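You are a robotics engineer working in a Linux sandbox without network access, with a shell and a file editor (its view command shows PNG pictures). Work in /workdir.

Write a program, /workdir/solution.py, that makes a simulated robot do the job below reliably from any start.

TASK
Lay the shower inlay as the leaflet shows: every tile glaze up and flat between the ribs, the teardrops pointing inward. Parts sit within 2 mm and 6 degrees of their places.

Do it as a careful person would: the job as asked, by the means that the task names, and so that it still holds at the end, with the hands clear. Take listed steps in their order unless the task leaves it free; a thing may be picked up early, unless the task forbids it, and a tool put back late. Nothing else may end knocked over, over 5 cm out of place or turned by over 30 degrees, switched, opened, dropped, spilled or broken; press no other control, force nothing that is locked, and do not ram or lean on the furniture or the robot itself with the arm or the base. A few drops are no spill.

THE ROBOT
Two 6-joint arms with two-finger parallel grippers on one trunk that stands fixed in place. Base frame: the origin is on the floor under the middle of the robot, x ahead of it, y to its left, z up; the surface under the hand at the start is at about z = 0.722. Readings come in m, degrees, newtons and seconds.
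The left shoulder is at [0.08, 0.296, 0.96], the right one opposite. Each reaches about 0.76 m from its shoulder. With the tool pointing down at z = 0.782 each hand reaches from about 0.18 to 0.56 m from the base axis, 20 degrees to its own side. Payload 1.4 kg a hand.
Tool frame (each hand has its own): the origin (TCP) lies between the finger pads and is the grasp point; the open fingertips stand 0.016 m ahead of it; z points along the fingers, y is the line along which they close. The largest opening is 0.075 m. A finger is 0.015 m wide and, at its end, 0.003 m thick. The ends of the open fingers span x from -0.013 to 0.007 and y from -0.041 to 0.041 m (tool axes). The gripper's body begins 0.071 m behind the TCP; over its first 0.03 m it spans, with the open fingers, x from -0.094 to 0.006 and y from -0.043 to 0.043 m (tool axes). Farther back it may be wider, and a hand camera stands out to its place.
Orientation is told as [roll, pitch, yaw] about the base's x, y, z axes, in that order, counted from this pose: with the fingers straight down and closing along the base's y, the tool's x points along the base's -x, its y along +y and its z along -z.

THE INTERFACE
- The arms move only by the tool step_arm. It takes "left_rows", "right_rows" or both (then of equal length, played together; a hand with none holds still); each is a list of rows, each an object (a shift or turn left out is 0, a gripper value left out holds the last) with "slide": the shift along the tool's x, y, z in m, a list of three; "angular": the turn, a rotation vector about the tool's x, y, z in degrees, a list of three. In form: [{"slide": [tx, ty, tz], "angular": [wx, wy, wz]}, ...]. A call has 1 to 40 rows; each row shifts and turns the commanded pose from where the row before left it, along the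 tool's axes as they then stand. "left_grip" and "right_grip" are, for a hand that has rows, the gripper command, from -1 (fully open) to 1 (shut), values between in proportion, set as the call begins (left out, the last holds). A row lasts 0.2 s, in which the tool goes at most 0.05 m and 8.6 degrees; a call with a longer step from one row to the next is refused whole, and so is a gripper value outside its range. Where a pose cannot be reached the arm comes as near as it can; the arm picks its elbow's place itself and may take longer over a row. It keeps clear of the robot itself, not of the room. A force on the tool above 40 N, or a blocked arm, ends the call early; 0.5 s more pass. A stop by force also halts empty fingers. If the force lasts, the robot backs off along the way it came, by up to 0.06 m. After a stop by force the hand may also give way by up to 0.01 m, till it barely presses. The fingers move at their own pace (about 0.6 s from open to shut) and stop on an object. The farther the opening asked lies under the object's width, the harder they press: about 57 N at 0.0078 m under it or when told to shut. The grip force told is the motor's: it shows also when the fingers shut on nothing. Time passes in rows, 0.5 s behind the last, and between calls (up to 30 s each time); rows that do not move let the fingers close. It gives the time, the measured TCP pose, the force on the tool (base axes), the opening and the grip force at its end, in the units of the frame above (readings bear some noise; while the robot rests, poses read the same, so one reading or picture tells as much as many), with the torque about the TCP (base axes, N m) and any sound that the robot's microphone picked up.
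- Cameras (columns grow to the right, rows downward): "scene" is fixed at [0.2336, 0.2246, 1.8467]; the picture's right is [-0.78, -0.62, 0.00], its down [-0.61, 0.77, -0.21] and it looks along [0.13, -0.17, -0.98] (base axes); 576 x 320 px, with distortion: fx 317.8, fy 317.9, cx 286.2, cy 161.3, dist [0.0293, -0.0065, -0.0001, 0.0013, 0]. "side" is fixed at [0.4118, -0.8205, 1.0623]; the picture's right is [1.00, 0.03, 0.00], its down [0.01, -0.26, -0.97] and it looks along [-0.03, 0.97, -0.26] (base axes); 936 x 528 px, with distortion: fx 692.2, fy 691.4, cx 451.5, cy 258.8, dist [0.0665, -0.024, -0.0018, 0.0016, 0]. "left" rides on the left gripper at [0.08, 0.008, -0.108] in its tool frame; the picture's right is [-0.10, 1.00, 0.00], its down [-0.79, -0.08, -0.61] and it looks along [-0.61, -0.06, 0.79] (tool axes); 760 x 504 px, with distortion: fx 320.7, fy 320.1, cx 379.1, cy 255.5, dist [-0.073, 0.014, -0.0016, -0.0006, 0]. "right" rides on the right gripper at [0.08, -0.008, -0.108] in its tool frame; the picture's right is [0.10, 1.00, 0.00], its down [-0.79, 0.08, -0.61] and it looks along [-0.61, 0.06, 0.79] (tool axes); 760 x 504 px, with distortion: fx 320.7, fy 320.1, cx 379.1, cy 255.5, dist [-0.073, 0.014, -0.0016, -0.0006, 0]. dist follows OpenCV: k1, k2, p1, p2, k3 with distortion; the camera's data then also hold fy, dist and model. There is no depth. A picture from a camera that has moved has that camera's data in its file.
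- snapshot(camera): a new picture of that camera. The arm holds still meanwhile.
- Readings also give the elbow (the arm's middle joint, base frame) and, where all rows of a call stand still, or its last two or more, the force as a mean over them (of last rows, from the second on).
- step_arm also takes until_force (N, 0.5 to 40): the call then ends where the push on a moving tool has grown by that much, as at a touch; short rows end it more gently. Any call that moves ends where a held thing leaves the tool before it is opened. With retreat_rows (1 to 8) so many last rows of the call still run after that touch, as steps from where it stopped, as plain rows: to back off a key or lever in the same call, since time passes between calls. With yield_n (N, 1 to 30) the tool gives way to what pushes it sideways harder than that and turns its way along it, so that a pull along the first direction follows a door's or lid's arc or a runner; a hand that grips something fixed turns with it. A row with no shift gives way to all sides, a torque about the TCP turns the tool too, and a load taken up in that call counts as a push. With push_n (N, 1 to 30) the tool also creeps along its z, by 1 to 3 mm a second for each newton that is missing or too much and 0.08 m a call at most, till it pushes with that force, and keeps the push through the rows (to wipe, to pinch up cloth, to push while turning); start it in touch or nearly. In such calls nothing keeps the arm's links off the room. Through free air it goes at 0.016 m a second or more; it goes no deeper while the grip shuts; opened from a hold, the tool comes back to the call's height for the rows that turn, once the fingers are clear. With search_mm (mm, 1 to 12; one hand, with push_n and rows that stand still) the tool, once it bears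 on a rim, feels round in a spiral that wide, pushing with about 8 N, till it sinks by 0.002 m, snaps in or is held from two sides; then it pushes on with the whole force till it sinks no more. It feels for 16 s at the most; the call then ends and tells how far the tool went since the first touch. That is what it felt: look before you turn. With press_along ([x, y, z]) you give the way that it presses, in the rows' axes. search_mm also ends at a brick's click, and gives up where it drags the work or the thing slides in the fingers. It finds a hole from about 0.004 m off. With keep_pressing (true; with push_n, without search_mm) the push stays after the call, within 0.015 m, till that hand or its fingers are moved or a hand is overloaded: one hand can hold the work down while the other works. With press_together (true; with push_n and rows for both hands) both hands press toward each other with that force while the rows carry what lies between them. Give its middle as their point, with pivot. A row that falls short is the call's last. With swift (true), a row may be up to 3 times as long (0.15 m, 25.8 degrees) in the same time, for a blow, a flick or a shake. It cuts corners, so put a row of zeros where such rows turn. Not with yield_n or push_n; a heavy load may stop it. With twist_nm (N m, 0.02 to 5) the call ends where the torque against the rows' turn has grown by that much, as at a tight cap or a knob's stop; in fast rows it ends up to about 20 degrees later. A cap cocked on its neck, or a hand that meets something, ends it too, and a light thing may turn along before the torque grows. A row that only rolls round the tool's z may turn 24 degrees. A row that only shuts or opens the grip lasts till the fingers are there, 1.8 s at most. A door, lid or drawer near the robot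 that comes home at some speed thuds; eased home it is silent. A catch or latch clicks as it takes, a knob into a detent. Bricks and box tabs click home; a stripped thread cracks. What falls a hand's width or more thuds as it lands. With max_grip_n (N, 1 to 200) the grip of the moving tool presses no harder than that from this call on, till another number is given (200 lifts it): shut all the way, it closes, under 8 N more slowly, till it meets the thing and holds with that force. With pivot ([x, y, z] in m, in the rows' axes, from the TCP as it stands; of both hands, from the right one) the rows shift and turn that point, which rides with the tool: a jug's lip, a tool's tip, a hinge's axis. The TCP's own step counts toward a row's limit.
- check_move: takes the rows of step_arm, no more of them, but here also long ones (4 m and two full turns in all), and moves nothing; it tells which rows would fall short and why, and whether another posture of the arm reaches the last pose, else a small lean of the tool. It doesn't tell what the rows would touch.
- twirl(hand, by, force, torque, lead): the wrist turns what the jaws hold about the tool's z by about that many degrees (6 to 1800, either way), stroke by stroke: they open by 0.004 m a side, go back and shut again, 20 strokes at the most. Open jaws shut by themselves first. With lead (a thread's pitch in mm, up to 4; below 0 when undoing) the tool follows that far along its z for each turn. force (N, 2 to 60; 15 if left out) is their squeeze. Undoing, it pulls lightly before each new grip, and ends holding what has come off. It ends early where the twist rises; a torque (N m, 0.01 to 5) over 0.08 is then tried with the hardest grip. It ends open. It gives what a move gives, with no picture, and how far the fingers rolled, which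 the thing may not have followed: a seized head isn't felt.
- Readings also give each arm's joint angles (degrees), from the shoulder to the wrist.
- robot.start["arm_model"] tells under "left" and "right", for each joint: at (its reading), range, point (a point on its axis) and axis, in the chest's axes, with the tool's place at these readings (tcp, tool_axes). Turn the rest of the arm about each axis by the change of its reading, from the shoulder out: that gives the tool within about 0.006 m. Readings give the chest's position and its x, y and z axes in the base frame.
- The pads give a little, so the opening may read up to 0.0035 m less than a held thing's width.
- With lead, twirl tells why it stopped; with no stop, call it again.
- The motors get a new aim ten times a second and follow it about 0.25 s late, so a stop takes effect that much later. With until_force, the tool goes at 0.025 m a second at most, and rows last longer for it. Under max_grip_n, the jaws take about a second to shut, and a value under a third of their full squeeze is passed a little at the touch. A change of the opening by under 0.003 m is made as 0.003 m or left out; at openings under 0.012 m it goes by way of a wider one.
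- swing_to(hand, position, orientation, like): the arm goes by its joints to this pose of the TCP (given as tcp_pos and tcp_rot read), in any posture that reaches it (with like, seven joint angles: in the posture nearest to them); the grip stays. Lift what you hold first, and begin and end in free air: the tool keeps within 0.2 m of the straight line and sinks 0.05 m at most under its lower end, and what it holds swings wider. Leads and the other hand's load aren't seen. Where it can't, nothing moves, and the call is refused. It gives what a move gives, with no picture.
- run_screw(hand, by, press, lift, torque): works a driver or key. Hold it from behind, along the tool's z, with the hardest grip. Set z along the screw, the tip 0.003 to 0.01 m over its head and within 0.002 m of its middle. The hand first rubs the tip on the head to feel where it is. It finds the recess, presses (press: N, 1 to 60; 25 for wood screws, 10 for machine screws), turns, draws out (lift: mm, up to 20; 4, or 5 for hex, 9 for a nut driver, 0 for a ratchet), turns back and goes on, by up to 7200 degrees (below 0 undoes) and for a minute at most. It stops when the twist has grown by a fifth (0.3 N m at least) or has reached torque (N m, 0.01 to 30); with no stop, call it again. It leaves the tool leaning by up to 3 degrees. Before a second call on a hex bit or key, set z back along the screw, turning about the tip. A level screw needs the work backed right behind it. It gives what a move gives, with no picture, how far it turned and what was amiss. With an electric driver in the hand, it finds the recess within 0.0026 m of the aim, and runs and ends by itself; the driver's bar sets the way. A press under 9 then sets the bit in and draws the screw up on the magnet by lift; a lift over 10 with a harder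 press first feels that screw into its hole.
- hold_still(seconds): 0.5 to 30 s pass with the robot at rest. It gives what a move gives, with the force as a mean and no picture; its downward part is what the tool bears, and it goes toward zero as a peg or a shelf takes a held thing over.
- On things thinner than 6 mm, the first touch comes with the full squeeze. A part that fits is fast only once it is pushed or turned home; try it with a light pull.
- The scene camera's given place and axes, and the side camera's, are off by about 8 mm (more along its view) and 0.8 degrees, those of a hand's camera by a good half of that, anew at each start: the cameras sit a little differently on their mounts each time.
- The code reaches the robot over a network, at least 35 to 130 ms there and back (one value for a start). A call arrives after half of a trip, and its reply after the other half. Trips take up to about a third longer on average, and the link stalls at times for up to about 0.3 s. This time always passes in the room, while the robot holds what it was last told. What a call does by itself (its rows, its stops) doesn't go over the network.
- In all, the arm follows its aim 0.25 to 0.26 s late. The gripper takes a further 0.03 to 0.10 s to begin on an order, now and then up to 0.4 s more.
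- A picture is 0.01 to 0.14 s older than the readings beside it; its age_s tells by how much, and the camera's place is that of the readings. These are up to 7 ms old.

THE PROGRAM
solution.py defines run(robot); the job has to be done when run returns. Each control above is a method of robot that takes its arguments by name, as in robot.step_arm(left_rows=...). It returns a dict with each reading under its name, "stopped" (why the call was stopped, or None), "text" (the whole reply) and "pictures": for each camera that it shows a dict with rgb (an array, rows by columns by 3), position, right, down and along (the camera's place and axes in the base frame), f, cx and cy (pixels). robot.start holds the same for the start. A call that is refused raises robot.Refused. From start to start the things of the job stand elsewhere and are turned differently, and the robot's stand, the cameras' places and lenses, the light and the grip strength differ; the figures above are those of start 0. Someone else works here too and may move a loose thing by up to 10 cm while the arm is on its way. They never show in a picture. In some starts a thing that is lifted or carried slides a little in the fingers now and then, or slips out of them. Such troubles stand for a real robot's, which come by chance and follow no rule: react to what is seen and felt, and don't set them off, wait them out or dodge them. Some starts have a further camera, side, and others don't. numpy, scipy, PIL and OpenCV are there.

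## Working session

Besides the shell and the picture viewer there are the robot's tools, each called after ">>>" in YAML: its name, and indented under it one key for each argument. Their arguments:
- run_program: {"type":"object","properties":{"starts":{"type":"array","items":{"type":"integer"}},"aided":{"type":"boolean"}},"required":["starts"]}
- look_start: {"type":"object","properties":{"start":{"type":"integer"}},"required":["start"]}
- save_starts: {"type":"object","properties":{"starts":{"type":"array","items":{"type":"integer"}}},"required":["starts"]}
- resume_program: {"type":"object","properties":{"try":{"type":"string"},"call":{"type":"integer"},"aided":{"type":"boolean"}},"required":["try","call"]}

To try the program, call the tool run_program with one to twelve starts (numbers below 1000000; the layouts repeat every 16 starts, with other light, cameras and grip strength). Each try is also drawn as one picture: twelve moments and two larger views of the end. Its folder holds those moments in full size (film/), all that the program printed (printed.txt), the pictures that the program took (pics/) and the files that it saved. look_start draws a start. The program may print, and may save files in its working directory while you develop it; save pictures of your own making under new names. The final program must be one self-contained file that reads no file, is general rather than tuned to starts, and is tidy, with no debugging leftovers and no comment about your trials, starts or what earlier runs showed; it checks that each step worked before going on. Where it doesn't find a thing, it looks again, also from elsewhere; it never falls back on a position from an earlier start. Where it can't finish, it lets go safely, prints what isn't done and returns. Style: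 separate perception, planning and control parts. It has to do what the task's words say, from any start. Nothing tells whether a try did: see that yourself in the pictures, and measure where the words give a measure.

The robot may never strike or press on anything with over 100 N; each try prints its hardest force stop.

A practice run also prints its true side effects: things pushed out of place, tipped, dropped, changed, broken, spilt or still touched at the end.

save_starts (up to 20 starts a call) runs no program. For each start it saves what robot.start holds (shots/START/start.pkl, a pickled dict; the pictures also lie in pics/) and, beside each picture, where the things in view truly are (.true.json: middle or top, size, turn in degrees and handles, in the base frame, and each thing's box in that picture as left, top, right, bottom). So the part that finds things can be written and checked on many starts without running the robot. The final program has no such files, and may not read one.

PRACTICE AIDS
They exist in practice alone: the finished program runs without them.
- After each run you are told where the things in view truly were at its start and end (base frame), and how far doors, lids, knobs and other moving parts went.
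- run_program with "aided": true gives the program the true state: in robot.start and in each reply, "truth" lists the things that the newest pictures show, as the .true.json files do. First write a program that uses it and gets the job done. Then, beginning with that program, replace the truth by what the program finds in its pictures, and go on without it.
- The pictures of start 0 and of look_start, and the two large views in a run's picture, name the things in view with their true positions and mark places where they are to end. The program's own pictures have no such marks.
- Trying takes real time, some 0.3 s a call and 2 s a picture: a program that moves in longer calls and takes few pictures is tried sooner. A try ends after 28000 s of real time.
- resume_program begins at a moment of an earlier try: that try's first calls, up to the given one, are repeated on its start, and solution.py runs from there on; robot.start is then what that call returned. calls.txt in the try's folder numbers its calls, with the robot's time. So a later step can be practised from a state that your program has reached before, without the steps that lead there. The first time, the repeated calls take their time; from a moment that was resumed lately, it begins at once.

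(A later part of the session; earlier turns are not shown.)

View /workdir/tmp/v.png

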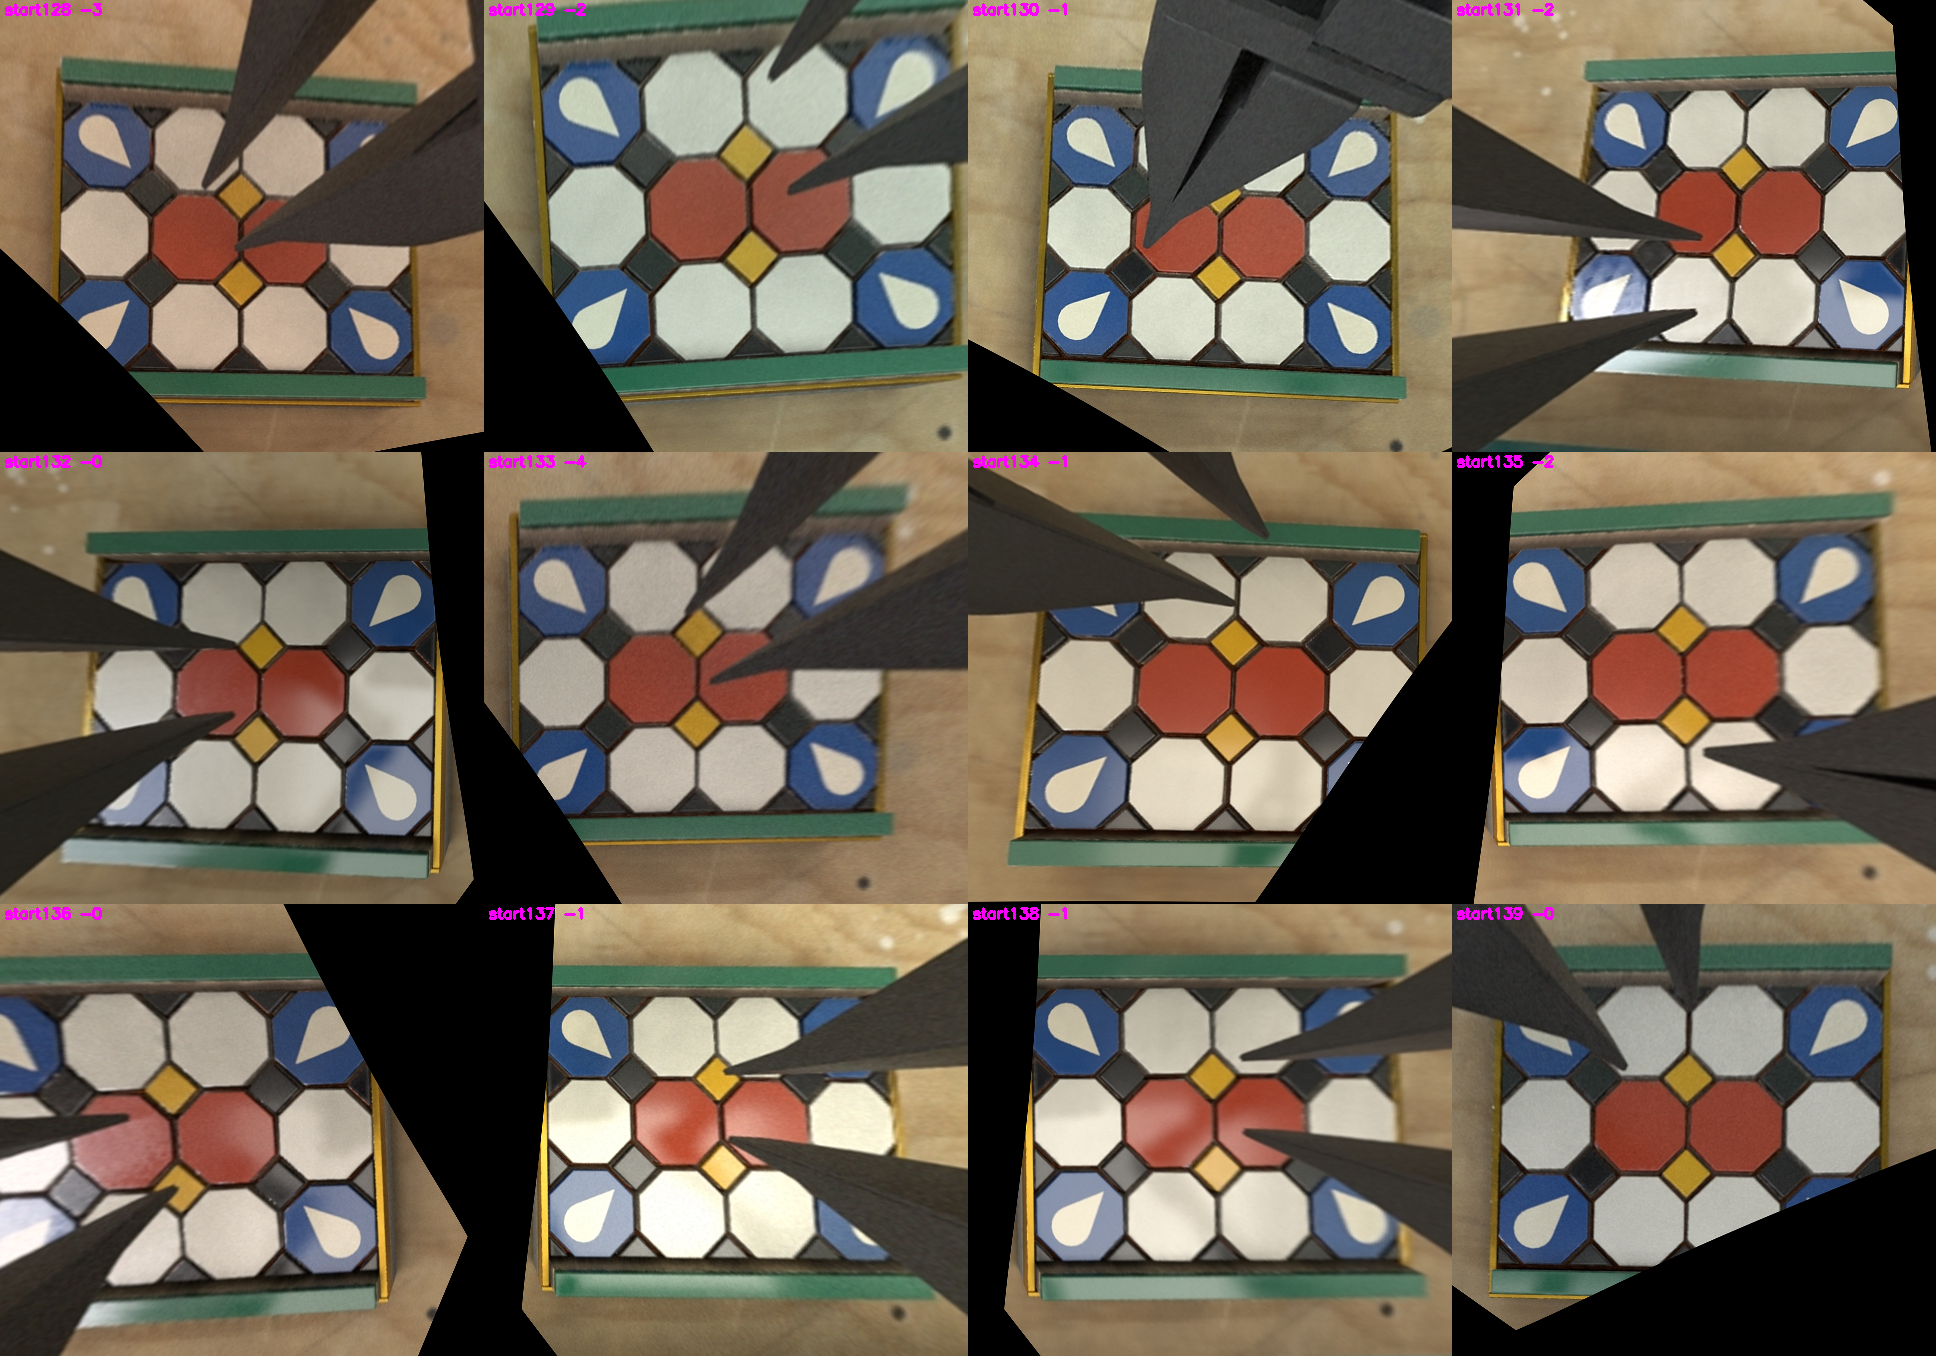

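View /workdir/runs/034_start136/film.png

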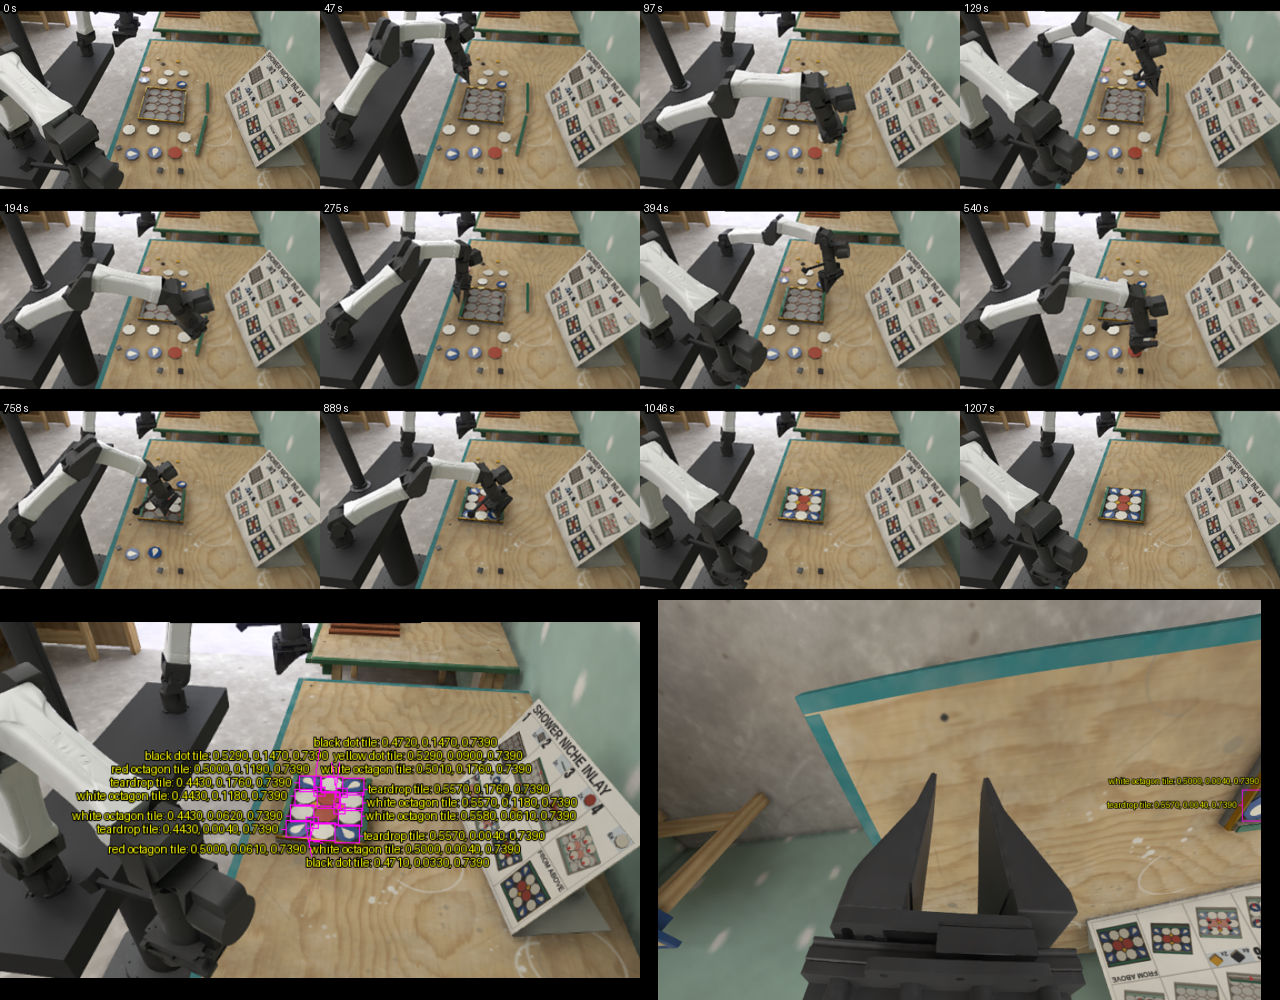

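>>> run_program:
  starts: [140,141,142,143,157,158,159,161,166,168,171,173]

```text
start 140: the program ran to its end; ended at 885 s after 571 calls; force stops 0; side effects: none; picture: runs/035_start140/film.png
truly, at the start (base frame, m): teardrop tile middle [0.266, -0.347, 0.727], turned -174.0 degrees; white octagon tile middle [0.475, -0.248, 0.727], turned -80.0 degrees; white octagon tile middle [0.348, 0.244, 0.727], turned -83.0 degrees; teardrop tile middle [0.24, 0.123, 0.727], turned 55.0 degrees; white octagon tile middle [0.281, -0.233, 0.727], turned -83.0 degrees; red octagon tile middle [0.459, -0.33, 0.727], turned -88.0 degrees; red octagon tile middle [0.212, 0.239, 0.727], turned -96.0 degrees; white octagon tile middle [0.369, -0.23, 0.727], turned 17.0 degrees; teardrop tile middle [0.423, 0.126, 0.727], turned -166.0 degrees; white octagon tile middle [0.337, 0.159, 0.727], turned -88.0 degrees; white octagon tile middle [0.439, 0.205, 0.727], turned -98.0 degrees; teardrop tile middle [0.369, -0.35, 0.727], turned 142.0 degrees; black dot tile middle [0.31, -0.428, 0.727], turned -74.0 degrees; yellow dot tile middle [0.468, 0.333, 0.727], turned -114.0 degrees; black dot tile middle [0.2, -0.281, 0.727], turned -136.0 degrees; black dot tile middle [0.358, 0.313, 0.727], turned 36.0 degrees
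truly, at the end (base frame, m): teardrop tile middle [0.407, 0.026, 0.739], turned -135.0 degrees; white octagon tile middle [0.408, -0.088, 0.739], turned -90.0 degrees; white octagon tile middle [0.351, 0.025, 0.739], turned -91.0 degrees; teardrop tile middle [0.293, -0.146, 0.739], turned 45.0 degrees; white octagon tile middle [0.293, -0.089, 0.739], turned -90.0 degrees; red octagon tile middle [0.351, -0.089, 0.739], turned -90.0 degrees; red octagon tile middle [0.35, -0.031, 0.739], turned -180.0 degrees; white octagon tile middle [0.35, -0.146, 0.739], turned 0.0 degrees; teardrop tile middle [0.293, 0.025, 0.739], turned -45.0 degrees; white octagon tile middle [0.293, -0.032, 0.739], turned -90.0 degrees; white octagon tile middle [0.408, -0.032, 0.739], turned -90.0 degrees; teardrop tile middle [0.407, -0.146, 0.739], turned 135.0 degrees; black dot tile middle [0.322, -0.118, 0.739], turned -46.0 degrees; yellow dot tile middle [0.379, -0.061, 0.739], turned -135.0 degrees; black dot tile middle [0.322, -0.003, 0.739], turned -45.0 degrees; black dot tile middle [0.378, -0.003, 0.739], turned 45.0 degrees
The inlay is laid.

start 141: the program ran to its end; ended at 1126 s after 709 calls; force stops 0; side effects: none; picture: runs/035_start141/film.png
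truly, at the start (base frame, m): teardrop tile middle [0.403, -0.315, 0.727], turned -166.0 degrees; white octagon tile middle [0.604, -0.211, 0.727], turned -85.0 degrees; white octagon tile middle [0.492, 0.261, 0.727], turned -92.0 degrees; teardrop tile middle [0.38, 0.166, 0.727], turned -79.0 degrees; white octagon tile middle [0.364, -0.175, 0.727], turned -87.0 degrees; red octagon tile middle [0.59, -0.326, 0.727], turned -88.0 degrees; red octagon tile middle [0.366, 0.292, 0.727], turned -172.0 degrees; white octagon tile middle [0.513, -0.218, 0.727], turned -71.0 degrees; teardrop tile middle [0.597, 0.156, 0.727], turned 171.0 degrees; white octagon tile middle [0.513, 0.16, 0.727], turned -85.0 degrees; white octagon tile middle [0.583, 0.265, 0.727], turned -132.0 degrees; teardrop tile middle [0.506, -0.305, 0.727], turned -151.0 degrees; black dot tile middle [0.47, -0.38, 0.727], turned -96.0 degrees; yellow dot tile middle [0.427, 0.299, 0.727], turned -64.0 degrees; black dot tile middle [0.365, -0.409, 0.727], turned -175.0 degrees; black dot tile middle [0.48, 0.364, 0.727], turned -133.0 degrees
truly, at the end (base frame, m): teardrop tile middle [0.443, -0.095, 0.739], turned 44.0 degrees; white octagon tile middle [0.558, -0.038, 0.739], turned -90.0 degrees; white octagon tile middle [0.5, 0.075, 0.739], turned -135.0 degrees; teardrop tile middle [0.443, 0.076, 0.739], turned -46.0 degrees; white octagon tile middle [0.443, -0.038, 0.739], turned -88.0 degrees; red octagon tile middle [0.5, -0.038, 0.739], turned -89.0 degrees; red octagon tile middle [0.5, 0.019, 0.739], turned 135.0 degrees; white octagon tile middle [0.5, -0.096, 0.739], turned -90.0 degrees; teardrop tile middle [0.557, 0.075, 0.739], turned -135.0 degrees; white octagon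 tile middle [0.443, 0.019, 0.739], turned -91.0 degrees; white octagon tile middle [0.557, 0.019, 0.739], turned -136.0 degrees; teardrop tile middle [0.557, -0.095, 0.739], turned 135.0 degrees; black dot tile middle [0.528, -0.066, 0.739], turned -46.0 degrees; yellow dot tile middle [0.471, -0.009, 0.739], turned -134.0 degrees; black dot tile middle [0.471, -0.066, 0.739], turned -135.0 degrees; black dot tile middle [0.529, 0.048, 0.739], turned -136.0 degrees
The inlay is laid.

start 142: the program ran to its end; ended at 985 s after 593 calls; force stops 0; side effects: none; picture: runs/035_start142/film.png
truly, at the start (base frame, m): teardrop tile middle [0.373, -0.23, 0.727], turned 175.0 degrees; white octagon tile middle [0.593, -0.136, 0.727], turned -73.0 degrees; white octagon tile middle [0.491, 0.322, 0.727], turned -90.0 degrees; teardrop tile middle [0.385, 0.208, 0.727], turned 161.0 degrees; white octagon tile middle [0.357, -0.141, 0.727], turned -95.0 degrees; red octagon tile middle [0.61, -0.223, 0.727], turned 94.0 degrees; red octagon tile middle [0.37, 0.336, 0.727], turned -107.0 degrees; white octagon tile middle [0.458, -0.127, 0.727], turned -19.0 degrees; teardrop tile middle [0.59, 0.215, 0.727], turned 168.0 degrees; white octagon tile middle [0.473, 0.237, 0.727], turned -114.0 degrees; white octagon tile middle [0.564, 0.317, 0.727], turned -86.0 degrees; teardrop tile middle [0.507, -0.258, 0.727], turned -121.0 degrees; black dot tile middle [0.437, -0.272, 0.727], turned -121.0 degrees; yellow dot tile middle [0.486, 0.459, 0.727], turned 130.0 degrees; black dot tile middle [0.485, -0.348, 0.727], turned -121.0 degrees; black dot tile middle [0.579, 0.438, 0.727], turned -113.0 degrees
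truly, at the end (base frame, m): teardrop tile middle [0.557, -0.046, 0.739], turned 135.0 degrees; white octagon tile middle [0.558, 0.011, 0.739], turned -90.0 degrees; white octagon tile middle [0.443, 0.068, 0.739], turned -90.0 degrees; teardrop tile middle [0.443, 0.125, 0.739], turned -45.0 degrees; white octagon tile middle [0.443, 0.011, 0.739], turned -90.0 degrees; red octagon tile middle [0.5, 0.012, 0.739], turned 89.0 degrees; red octagon tile middle [0.5, 0.069, 0.739], turned -135.0 degrees; white octagon tile middle [0.5, -0.045, 0.739], turned 0.0 degrees; teardrop tile middle [0.557, 0.126, 0.739], turned -135.0 degrees; white octagon tile middle [0.5, 0.125, 0.739], turned -135.0 degrees; white octagon tile middle [0.557, 0.068, 0.739], turned -90.0 degrees; teardrop tile middle [0.443, -0.045, 0.739], turned 45.0 degrees; black dot tile middle [0.471, 0.097, 0.739], turned -135.0 degrees; yellow dot tile middle [0.472, 0.04, 0.739], turned 135.0 degrees; black dot tile middle [0.472, -0.017, 0.739], turned -135.0 degrees; black dot tile middle [0.528, 0.096, 0.739], turned -135.0 degrees
The inlay is laid.

start 143: the program ran to its end; ended at 1213 s after 684 calls; force stops 0; side effects: none; picture: runs/035_start143/film.png
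truly, at the start (base frame, m): teardrop tile middle [0.413, -0.258, 0.727], turned 180.0 degrees; white octagon tile middle [0.578, -0.155, 0.727], turned -91.0 degrees; white octagon tile middle [0.479, 0.32, 0.727], turned -174.0 degrees; teardrop tile middle [0.399, 0.208, 0.727], turned 98.0 degrees; white octagon tile middle [0.388, -0.151, 0.727], turned 17.0 degrees; red octagon tile middle [0.64, -0.246, 0.727], turned -169.0 degrees; red octagon tile middle [0.403, 0.301, 0.727], turned -92.0 degrees; white octagon tile middle [0.475, -0.138, 0.727], turned -72.0 degrees; teardrop tile middle [0.696, 0.11, 0.727], turned -144.0 degrees; white octagon tile middle [0.583, 0.217, 0.727], turned -122.0 degrees; white octagon tile middle [0.589, 0.323, 0.727], turned -97.0 degrees; teardrop tile middle [0.498, -0.246, 0.727], turned -103.0 degrees; black dot tile middle [0.521, -0.342, 0.727], turned -87.0 degrees; yellow dot tile middle [0.381, 0.364, 0.727], turned 104.0 degrees; black dot tile middle [0.395, -0.37, 0.727], turned -83.0 degrees; black dot tile middle [0.545, 0.407, 0.727], turned -23.0 degrees
truly, at the end (base frame, m): teardrop tile middle [0.557, -0.046, 0.739], turned 135.0 degrees; white octagon tile middle [0.557, 0.011, 0.739], turned -90.0 degrees; white octagon tile middle [0.444, 0.068, 0.739], turned 135.0 degrees; teardrop tile middle [0.443, 0.125, 0.739], turned -44.0 degrees; white octagon tile middle [0.444, 0.012, 0.739], turned 0.0 degrees; red octagon tile middle [0.5, 0.012, 0.739], turned -134.0 degrees; red octagon tile middle [0.5, 0.068, 0.739], turned -90.0 degrees; white octagon tile middle [0.501, -0.045, 0.739], turned -45.0 degrees; teardrop tile middle [0.557, 0.125, 0.739], turned -135.0 degrees; white octagon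 tile middle [0.5, 0.126, 0.739], turned -135.0 degrees; white octagon tile middle [0.558, 0.068, 0.739], turned -91.0 degrees; teardrop tile middle [0.443, -0.046, 0.739], turned 45.0 degrees; black dot tile middle [0.529, -0.017, 0.739], turned -45.0 degrees; yellow dot tile middle [0.529, 0.04, 0.739], turned 134.0 degrees; black dot tile middle [0.472, -0.017, 0.739], turned -45.0 degrees; black dot tile middle [0.471, 0.097, 0.739], turned -45.0 degrees
Not done: black tile at (28, 57) mm in the tray (empty).

start 157: the program ran to its end; ended at 1114 s after 732 calls; force stops 0; side effects: none; picture: runs/035_start157/film.png
truly, at the start (base frame, m): teardrop tile middle [0.403, -0.315, 0.727], turned -166.0 degrees; white octagon tile middle [0.604, -0.211, 0.727], turned -85.0 degrees; white octagon tile middle [0.492, 0.261, 0.727], turned -92.0 degrees; teardrop tile middle [0.38, 0.166, 0.727], turned -79.0 degrees; white octagon tile middle [0.364, -0.175, 0.727], turned -87.0 degrees; red octagon tile middle [0.59, -0.326, 0.727], turned -88.0 degrees; red octagon tile middle [0.366, 0.292, 0.727], turned -172.0 degrees; white octagon tile middle [0.513, -0.218, 0.727], turned -71.0 degrees; teardrop tile middle [0.597, 0.156, 0.727], turned 171.0 degrees; white octagon tile middle [0.513, 0.16, 0.727], turned -85.0 degrees; white octagon tile middle [0.583, 0.265, 0.727], turned -132.0 degrees; teardrop tile middle [0.506, -0.305, 0.727], turned -151.0 degrees; black dot tile middle [0.47, -0.38, 0.727], turned -96.0 degrees; yellow dot tile middle [0.427, 0.299, 0.727], turned -64.0 degrees; black dot tile middle [0.365, -0.409, 0.727], turned -175.0 degrees; black dot tile middle [0.48, 0.364, 0.727], turned -133.0 degrees
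truly, at the end (base frame, m): teardrop tile middle [0.443, -0.096, 0.739], turned 45.0 degrees; white octagon tile middle [0.557, -0.038, 0.739], turned -90.0 degrees; white octagon tile middle [0.443, 0.019, 0.739], turned -90.0 degrees; teardrop tile middle [0.443, 0.075, 0.739], turned -45.0 degrees; white octagon tile middle [0.443, -0.038, 0.739], turned -91.0 degrees; red octagon tile middle [0.5, -0.039, 0.739], turned -90.0 degrees; red octagon tile middle [0.5, 0.018, 0.739], turned 135.0 degrees; white octagon tile middle [0.5, -0.095, 0.739], turned -89.0 degrees; teardrop tile middle [0.557, 0.076, 0.739], turned -134.0 degrees; white octagon tile middle [0.5, 0.075, 0.739], turned -90.0 degrees; white octagon tile middle [0.557, 0.019, 0.739], turned -135.0 degrees; teardrop tile middle [0.557, -0.095, 0.739], turned 135.0 degrees; black dot tile middle [0.528, -0.067, 0.739], turned -44.0 degrees; yellow dot tile middle [0.471, -0.01, 0.739], turned -135.0 degrees; black dot tile middle [0.471, -0.067, 0.739], turned -137.0 degrees; black dot tile middle [0.528, 0.048, 0.739], turned -135.0 degrees
The inlay is laid.

start 158: the program ran to its end; ended at 1103 s after 717 calls; force stops 0; side effects: none; picture: runs/035_start158/film.png
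truly, at the start (base frame, m): teardrop tile middle [0.373, -0.23, 0.727], turned 175.0 degrees; white octagon tile middle [0.593, -0.136, 0.727], turned -73.0 degrees; white octagon tile middle [0.491, 0.322, 0.727], turned -90.0 degrees; teardrop tile middle [0.385, 0.208, 0.727], turned 161.0 degrees; white octagon tile middle [0.357, -0.141, 0.727], turned -95.0 degrees; red octagon tile middle [0.61, -0.223, 0.727], turned 94.0 degrees; red octagon tile middle [0.37, 0.336, 0.727], turned -107.0 degrees; white octagon tile middle [0.458, -0.127, 0.727], turned -19.0 degrees; teardrop tile middle [0.59, 0.215, 0.727], turned 168.0 degrees; white octagon tile middle [0.473, 0.237, 0.727], turned -114.0 degrees; white octagon tile middle [0.564, 0.317, 0.727], turned -86.0 degrees; teardrop tile middle [0.507, -0.258, 0.727], turned -121.0 degrees; black dot tile middle [0.437, -0.272, 0.727], turned -121.0 degrees; yellow dot tile middle [0.486, 0.459, 0.727], turned 130.0 degrees; black dot tile middle [0.485, -0.348, 0.727], turned -121.0 degrees; black dot tile middle [0.579, 0.438, 0.727], turned -113.0 degrees
truly, at the end (base frame, m): teardrop tile middle [0.557, -0.046, 0.739], turned 135.0 degrees; white octagon tile middle [0.557, 0.011, 0.739], turned -90.0 degrees; white octagon tile middle [0.443, 0.069, 0.739], turned -90.0 degrees; teardrop tile middle [0.443, 0.126, 0.739], turned -46.0 degrees; white octagon tile middle [0.443, 0.012, 0.739], turned -89.0 degrees; red octagon tile middle [0.5, 0.011, 0.739], turned 89.0 degrees; red octagon tile middle [0.5, 0.069, 0.739], turned -135.0 degrees; white octagon tile middle [0.5, -0.046, 0.739], turned 0.0 degrees; teardrop tile middle [0.556, 0.126, 0.739], turned -135.0 degrees; white octagon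 tile middle [0.557, 0.069, 0.739], turned -135.0 degrees; white octagon tile middle [0.5, 0.126, 0.739], turned -91.0 degrees; teardrop tile middle [0.443, -0.045, 0.739], turned 45.0 degrees; black dot tile middle [0.471, 0.097, 0.739], turned -134.0 degrees; yellow dot tile middle [0.472, 0.041, 0.739], turned 135.0 degrees; black dot tile middle [0.471, -0.017, 0.739], turned -135.0 degrees; black dot tile middle [0.529, 0.097, 0.739], turned -135.0 degrees
The inlay is laid.

start 159: the program ran to its end; ended at 1132 s after 714 calls; force stops 0; side effects: none; picture: runs/035_start159/film.png
truly, at the start (base frame, m): teardrop tile middle [0.413, -0.258, 0.727], turned 180.0 degrees; white octagon tile middle [0.578, -0.155, 0.727], turned -91.0 degrees; white octagon tile middle [0.479, 0.32, 0.727], turned -174.0 degrees; teardrop tile middle [0.399, 0.208, 0.727], turned 98.0 degrees; white octagon tile middle [0.388, -0.151, 0.727], turned 17.0 degrees; red octagon tile middle [0.64, -0.246, 0.727], turned -169.0 degrees; red octagon tile middle [0.403, 0.301, 0.727], turned -92.0 degrees; white octagon tile middle [0.475, -0.138, 0.727], turned -72.0 degrees; teardrop tile middle [0.696, 0.11, 0.727], turned -144.0 degrees; white octagon tile middle [0.583, 0.217, 0.727], turned -122.0 degrees; white octagon tile middle [0.589, 0.323, 0.727], turned -97.0 degrees; teardrop tile middle [0.498, -0.246, 0.727], turned -103.0 degrees; black dot tile middle [0.521, -0.342, 0.727], turned -87.0 degrees; yellow dot tile middle [0.381, 0.364, 0.727], turned 104.0 degrees; black dot tile middle [0.395, -0.37, 0.727], turned -83.0 degrees; black dot tile middle [0.545, 0.407, 0.727], turned -23.0 degrees
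truly, at the end (base frame, m): teardrop tile middle [0.557, -0.045, 0.739], turned 135.0 degrees; white octagon tile middle [0.557, 0.011, 0.739], turned -90.0 degrees; white octagon tile middle [0.443, 0.068, 0.739], turned -180.0 degrees; teardrop tile middle [0.443, 0.125, 0.739], turned -45.0 degrees; white octagon tile middle [0.443, 0.011, 0.739], turned 0.0 degrees; red octagon tile middle [0.5, 0.012, 0.739], turned -135.0 degrees; red octagon tile middle [0.5, 0.068, 0.739], turned -90.0 degrees; white octagon tile middle [0.5, -0.045, 0.739], turned -45.0 degrees; teardrop tile middle [0.556, 0.125, 0.739], turned -135.0 degrees; white octagon tile middle [0.5, 0.125, 0.739], turned -134.0 degrees; white octagon tile middle [0.557, 0.068, 0.739], turned -89.0 degrees; teardrop tile middle [0.443, -0.046, 0.739], turned 45.0 degrees; black dot tile middle [0.529, -0.017, 0.739], turned -44.0 degrees; yellow dot tile middle [0.528, 0.04, 0.739], turned 134.0 degrees; black dot tile middle [0.471, -0.017, 0.739], turned -45.0 degrees; black dot tile middle [0.472, 0.097, 0.739], turned -45.0 degrees
Not done: black tile at (28, 57) mm in the tray (empty).

start 161: the program ran to its end; ended at 1036 s after 631 calls; force stops 0; side effects: none; picture: runs/035_start161/film.png
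truly, at the start (base frame, m): teardrop tile middle [0.414, -0.259, 0.727], turned 109.0 degrees; white octagon tile middle [0.609, -0.152, 0.727], turned -60.0 degrees; white octagon tile middle [0.501, 0.331, 0.727], turned -73.0 degrees; teardrop tile middle [0.405, 0.226, 0.727], turned -140.0 degrees; white octagon tile middle [0.402, -0.158, 0.727], turned -93.0 degrees; red octagon tile middle [0.597, -0.256, 0.727], turned -101.0 degrees; red octagon tile middle [0.39, 0.34, 0.727], turned -101.0 degrees; white octagon tile middle [0.508, -0.146, 0.727], turned -93.0 degrees; teardrop tile middle [0.586, 0.239, 0.727], turned -176.0 degrees; white octagon tile middle [0.505, 0.253, 0.727], turned -93.0 degrees; white octagon tile middle [0.587, 0.323, 0.727], turned -110.0 degrees; teardrop tile middle [0.496, -0.229, 0.727], turned -95.0 degrees; black dot tile middle [0.488, -0.35, 0.727], turned -67.0 degrees; yellow dot tile middle [0.524, 0.421, 0.727], turned -96.0 degrees; black dot tile middle [0.366, -0.339, 0.727], turned 157.0 degrees; black dot tile middle [0.568, 0.395, 0.727], turned -124.0 degrees
truly, at the end (base frame, m): teardrop tile middle [0.557, -0.045, 0.739], turned 135.0 degrees; white octagon tile middle [0.557, 0.011, 0.739], turned 0.0 degrees; white octagon tile middle [0.443, 0.069, 0.739], turned -90.0 degrees; teardrop tile middle [0.443, 0.125, 0.739], turned -45.0 degrees; white octagon tile middle [0.443, 0.011, 0.739], turned -90.0 degrees; red octagon tile middle [0.5, 0.011, 0.739], turned -90.0 degrees; red octagon tile middle [0.5, 0.068, 0.739], turned -135.0 degrees; white octagon tile middle [0.5, -0.046, 0.739], turned -45.0 degrees; teardrop tile middle [0.558, 0.125, 0.739], turned -135.0 degrees; white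 octagon tile middle [0.501, 0.125, 0.739], turned -90.0 degrees; white octagon tile middle [0.557, 0.068, 0.739], turned -90.0 degrees; teardrop tile middle [0.442, -0.046, 0.739], turned 45.0 degrees; black dot tile middle [0.472, -0.017, 0.739], turned -46.0 degrees; yellow dot tile middle [0.472, 0.04, 0.739], turned -135.0 degrees; black dot tile middle [0.471, 0.097, 0.739], turned 135.0 degrees; black dot tile middle [0.529, 0.097, 0.739], turned -137.0 degrees
The inlay is laid.

start 166: the program ran to its end; ended at 1029 s after 658 calls; force stops 0; side effects: none; picture: runs/035_start166/film.png
truly, at the start (base frame, m): teardrop tile middle [0.413, -0.135, 0.727], turned 167.0 degrees; white octagon tile middle [0.621, -0.064, 0.727], turned -86.0 degrees; white octagon tile middle [0.501, 0.435, 0.727], turned -98.0 degrees; teardrop tile middle [0.397, 0.332, 0.727], turned -53.0 degrees; white octagon tile middle [0.395, -0.043, 0.727], turned -100.0 degrees; red octagon tile middle [0.569, -0.155, 0.727], turned -100.0 degrees; red octagon tile middle [0.396, 0.417, 0.727], turned -79.0 degrees; white octagon tile middle [0.518, -0.062, 0.727], turned -106.0 degrees; teardrop tile middle [0.581, 0.345, 0.727], turned -172.0 degrees; white octagon tile middle [0.498, 0.307, 0.727], turned -94.0 degrees; white octagon tile middle [0.669, 0.38, 0.727], turned -80.0 degrees; teardrop tile middle [0.491, -0.165, 0.727], turned -96.0 degrees; black dot tile middle [0.512, -0.226, 0.727], turned -79.0 degrees; yellow dot tile middle [0.416, 0.481, 0.727], turned -89.0 degrees; black dot tile middle [0.371, -0.232, 0.727], turned -120.0 degrees; black dot tile middle [0.585, 0.531, 0.727], turned -81.0 degrees
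truly, at the end (base frame, m): teardrop tile middle [0.557, 0.055, 0.739], turned 135.0 degrees; white octagon tile middle [0.443, 0.168, 0.739], turned -90.0 degrees; white octagon tile middle [0.558, 0.169, 0.739], turned -90.0 degrees; teardrop tile middle [0.443, 0.226, 0.739], turned -45.0 degrees; white octagon tile middle [0.5, 0.055, 0.739], turned -90.0 degrees; red octagon tile middle [0.501, 0.112, 0.739], turned -90.0 degrees; red octagon tile middle [0.501, 0.169, 0.739], turned -90.0 degrees; white octagon tile middle [0.443, 0.112, 0.739], turned -90.0 degrees; teardrop tile middle [0.557, 0.226, 0.739], turned -135.0 degrees; white octagon tile middle [0.5, 0.225, 0.739], turned -90.0 degrees; white octagon tile middle [0.557, 0.111, 0.739], turned -89.0 degrees; teardrop tile middle [0.443, 0.054, 0.739], turned 45.0 degrees; black dot tile middle [0.472, 0.083, 0.739], turned -45.0 degrees; yellow dot tile middle [0.472, 0.139, 0.739], turned -45.0 degrees; black dot tile middle [0.472, 0.197, 0.739], turned -45.0 degrees; black dot tile middle [0.529, 0.197, 0.739], turned -42.0 degrees
The inlay is laid.

start 168: the program ran to its end; ended at 1035 s after 625 calls; force stops 0; side effects: none; picture: runs/035_start168/film.png
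truly, at the start (base frame, m): teardrop tile middle [0.412, -0.213, 0.727], turned 6.0 degrees; white octagon tile middle [0.613, -0.099, 0.727], turned -92.0 degrees; white octagon tile middle [0.496, 0.368, 0.727], turned -78.0 degrees; teardrop tile middle [0.367, 0.28, 0.727], turned 102.0 degrees; white octagon tile middle [0.369, -0.09, 0.727], turned -81.0 degrees; red octagon tile middle [0.58, -0.184, 0.727], turned -80.0 degrees; red octagon tile middle [0.359, 0.386, 0.727], turned -100.0 degrees; white octagon tile middle [0.475, -0.076, 0.727], turned -86.0 degrees; teardrop tile middle [0.578, 0.268, 0.727], turned -152.0 degrees; white octagon tile middle [0.472, 0.281, 0.727], turned -98.0 degrees; white octagon tile middle [0.582, 0.377, 0.727], turned -121.0 degrees; teardrop tile middle [0.5, -0.194, 0.727], turned -96.0 degrees; black dot tile middle [0.531, -0.27, 0.727], turned 170.0 degrees; yellow dot tile middle [0.54, 0.497, 0.727], turned -104.0 degrees; black dot tile middle [0.35, -0.19, 0.727], turned -56.0 degrees; black dot tile middle [0.452, 0.459, 0.727], turned -131.0 degrees
truly, at the end (base frame, m): teardrop tile middle [0.557, 0.005, 0.739], turned 135.0 degrees; white octagon tile middle [0.443, 0.061, 0.739], turned -90.0 degrees; white octagon tile middle [0.443, 0.119, 0.739], turned -90.0 degrees; teardrop tile middle [0.443, 0.176, 0.739], turned -45.0 degrees; white octagon tile middle [0.5, 0.005, 0.739], turned -90.0 degrees; red octagon tile middle [0.5, 0.062, 0.739], turned -90.0 degrees; red octagon tile middle [0.5, 0.119, 0.739], turned -90.0 degrees; white octagon tile middle [0.557, 0.118, 0.739], turned -90.0 degrees; teardrop tile middle [0.557, 0.175, 0.739], turned -135.0 degrees; white octagon tile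 middle [0.557, 0.062, 0.739], turned -134.0 degrees; white octagon tile middle [0.5, 0.176, 0.739], turned -135.0 degrees; teardrop tile middle [0.443, 0.005, 0.739], turned 45.0 degrees; black dot tile middle [0.471, 0.033, 0.739], turned 134.0 degrees; yellow dot tile middle [0.529, 0.09, 0.739], turned -133.0 degrees; black dot tile middle [0.528, 0.147, 0.739], turned -45.0 degrees; black dot tile middle [0.472, 0.147, 0.739], turned -135.0 degrees
The inlay is laid.

start 171: the program ran to its end; ended at 2140 s after 1552 calls; force stops 0; side effects: none; picture: runs/035_start171/film.png
truly, at the start (base frame, m): teardrop tile middle [0.377, -0.33, 0.727], turned 156.0 degrees; white octagon tile middle [0.586, -0.246, 0.727], turned -134.0 degrees; white octagon tile middle [0.51, 0.223, 0.727], turned -85.0 degrees; teardrop tile middle [0.359, 0.12, 0.727], turned 87.0 degrees; white octagon tile middle [0.416, -0.228, 0.727], turned 162.0 degrees; red octagon tile middle [0.582, -0.33, 0.727], turned -90.0 degrees; red octagon tile middle [0.41, 0.219, 0.727], turned -97.0 degrees; white octagon tile middle [0.499, -0.231, 0.727], turned -74.0 degrees; teardrop tile middle [0.583, 0.136, 0.727], turned 167.0 degrees; white octagon tile middle [0.438, 0.115, 0.727], turned -99.0 degrees; white octagon tile middle [0.672, 0.125, 0.727], turned -126.0 degrees; teardrop tile middle [0.507, -0.356, 0.727], turned -82.0 degrees; black dot tile middle [0.447, -0.329, 0.727], turned -81.0 degrees; yellow dot tile middle [0.573, 0.206, 0.727], turned 128.0 degrees; black dot tile middle [0.375, -0.392, 0.727], turned -88.0 degrees; black dot tile middle [0.605, 0.298, 0.727], turned 106.0 degrees
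truly, at the end (base frame, m): teardrop tile middle [0.557, -0.145, 0.739], turned 135.0 degrees; white octagon tile middle [0.5, -0.145, 0.739], turned -135.0 degrees; white octagon tile middle [0.442, -0.031, 0.739], turned -90.0 degrees; teardrop tile middle [0.442, -0.145, 0.739], turned 45.0 degrees; white octagon tile middle [0.556, -0.088, 0.739], turned 180.0 degrees; red octagon tile middle [0.499, -0.088, 0.739], turned -90.0 degrees; red octagon tile middle [0.5, -0.032, 0.739], turned -90.0 degrees; white octagon tile middle [0.442, -0.088, 0.739], turned -90.0 degrees; teardrop tile middle [0.557, 0.026, 0.739], turned -134.0 degrees; white octagon tile middle [0.5, 0.025, 0.739], turned -135.0 degrees; white octagon tile middle [0.557, -0.031, 0.739], turned -136.0 degrees; teardrop tile middle [0.443, 0.026, 0.739], turned -45.0 degrees; black dot tile middle [0.471, -0.002, 0.739], turned -45.0 degrees; yellow dot tile middle [0.528, -0.059, 0.739], turned 136.0 degrees; black dot tile middle [0.472, -0.117, 0.739], turned -45.0 degrees; black dot tile middle [0.528, -0.003, 0.739], turned 46.0 degrees
The inlay is laid.

start 173: the program ran to its end; ended at 958 s after 570 calls; force stops 0; side effects: none; picture: runs/035_start173/film.png
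truly, at the start (base frame, m): teardrop tile middle [0.403, -0.315, 0.727], turned -166.0 degrees; white octagon tile middle [0.604, -0.211, 0.727], turned -85.0 degrees; white octagon tile middle [0.492, 0.261, 0.727], turned -92.0 degrees; teardrop tile middle [0.38, 0.166, 0.727], turned -79.0 degrees; white octagon tile middle [0.364, -0.175, 0.727], turned -87.0 degrees; red octagon tile middle [0.59, -0.326, 0.727], turned -88.0 degrees; red octagon tile middle [0.366, 0.292, 0.727], turned -172.0 degrees; white octagon tile middle [0.513, -0.218, 0.727], turned -71.0 degrees; teardrop tile middle [0.597, 0.156, 0.727], turned 171.0 degrees; white octagon tile middle [0.513, 0.16, 0.727], turned -85.0 degrees; white octagon tile middle [0.583, 0.265, 0.727], turned -132.0 degrees; teardrop tile middle [0.506, -0.305, 0.727], turned -151.0 degrees; black dot tile middle [0.47, -0.38, 0.727], turned -96.0 degrees; yellow dot tile middle [0.427, 0.299, 0.727], turned -64.0 degrees; black dot tile middle [0.365, -0.409, 0.727], turned -175.0 degrees; black dot tile middle [0.48, 0.364, 0.727], turned -133.0 degrees
truly, at the end (base frame, m): teardrop tile middle [0.443, -0.095, 0.739], turned 45.0 degrees; white octagon tile middle [0.558, -0.038, 0.739], turned -90.0 degrees; white octagon tile middle [0.5, 0.075, 0.739], turned -135.0 degrees; teardrop tile middle [0.443, 0.076, 0.739], turned -45.0 degrees; white octagon tile middle [0.443, -0.038, 0.739], turned -89.0 degrees; red octagon tile middle [0.5, -0.039, 0.739], turned -90.0 degrees; red octagon tile middle [0.5, 0.018, 0.739], turned 135.0 degrees; white octagon tile middle [0.5, -0.095, 0.739], turned -90.0 degrees; teardrop tile middle [0.558, 0.076, 0.739], turned -135.0 degrees; white octagon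 tile middle [0.443, 0.019, 0.739], turned -90.0 degrees; white octagon tile middle [0.557, 0.018, 0.739], turned -135.0 degrees; teardrop tile middle [0.557, -0.096, 0.739], turned 135.0 degrees; black dot tile middle [0.529, -0.067, 0.739], turned -47.0 degrees; yellow dot tile middle [0.471, -0.01, 0.739], turned -135.0 degrees; black dot tile middle [0.472, -0.066, 0.739], turned -135.0 degrees; black dot tile middle [0.529, 0.048, 0.739], turned -136.0 degrees
The inlay is laid.
```

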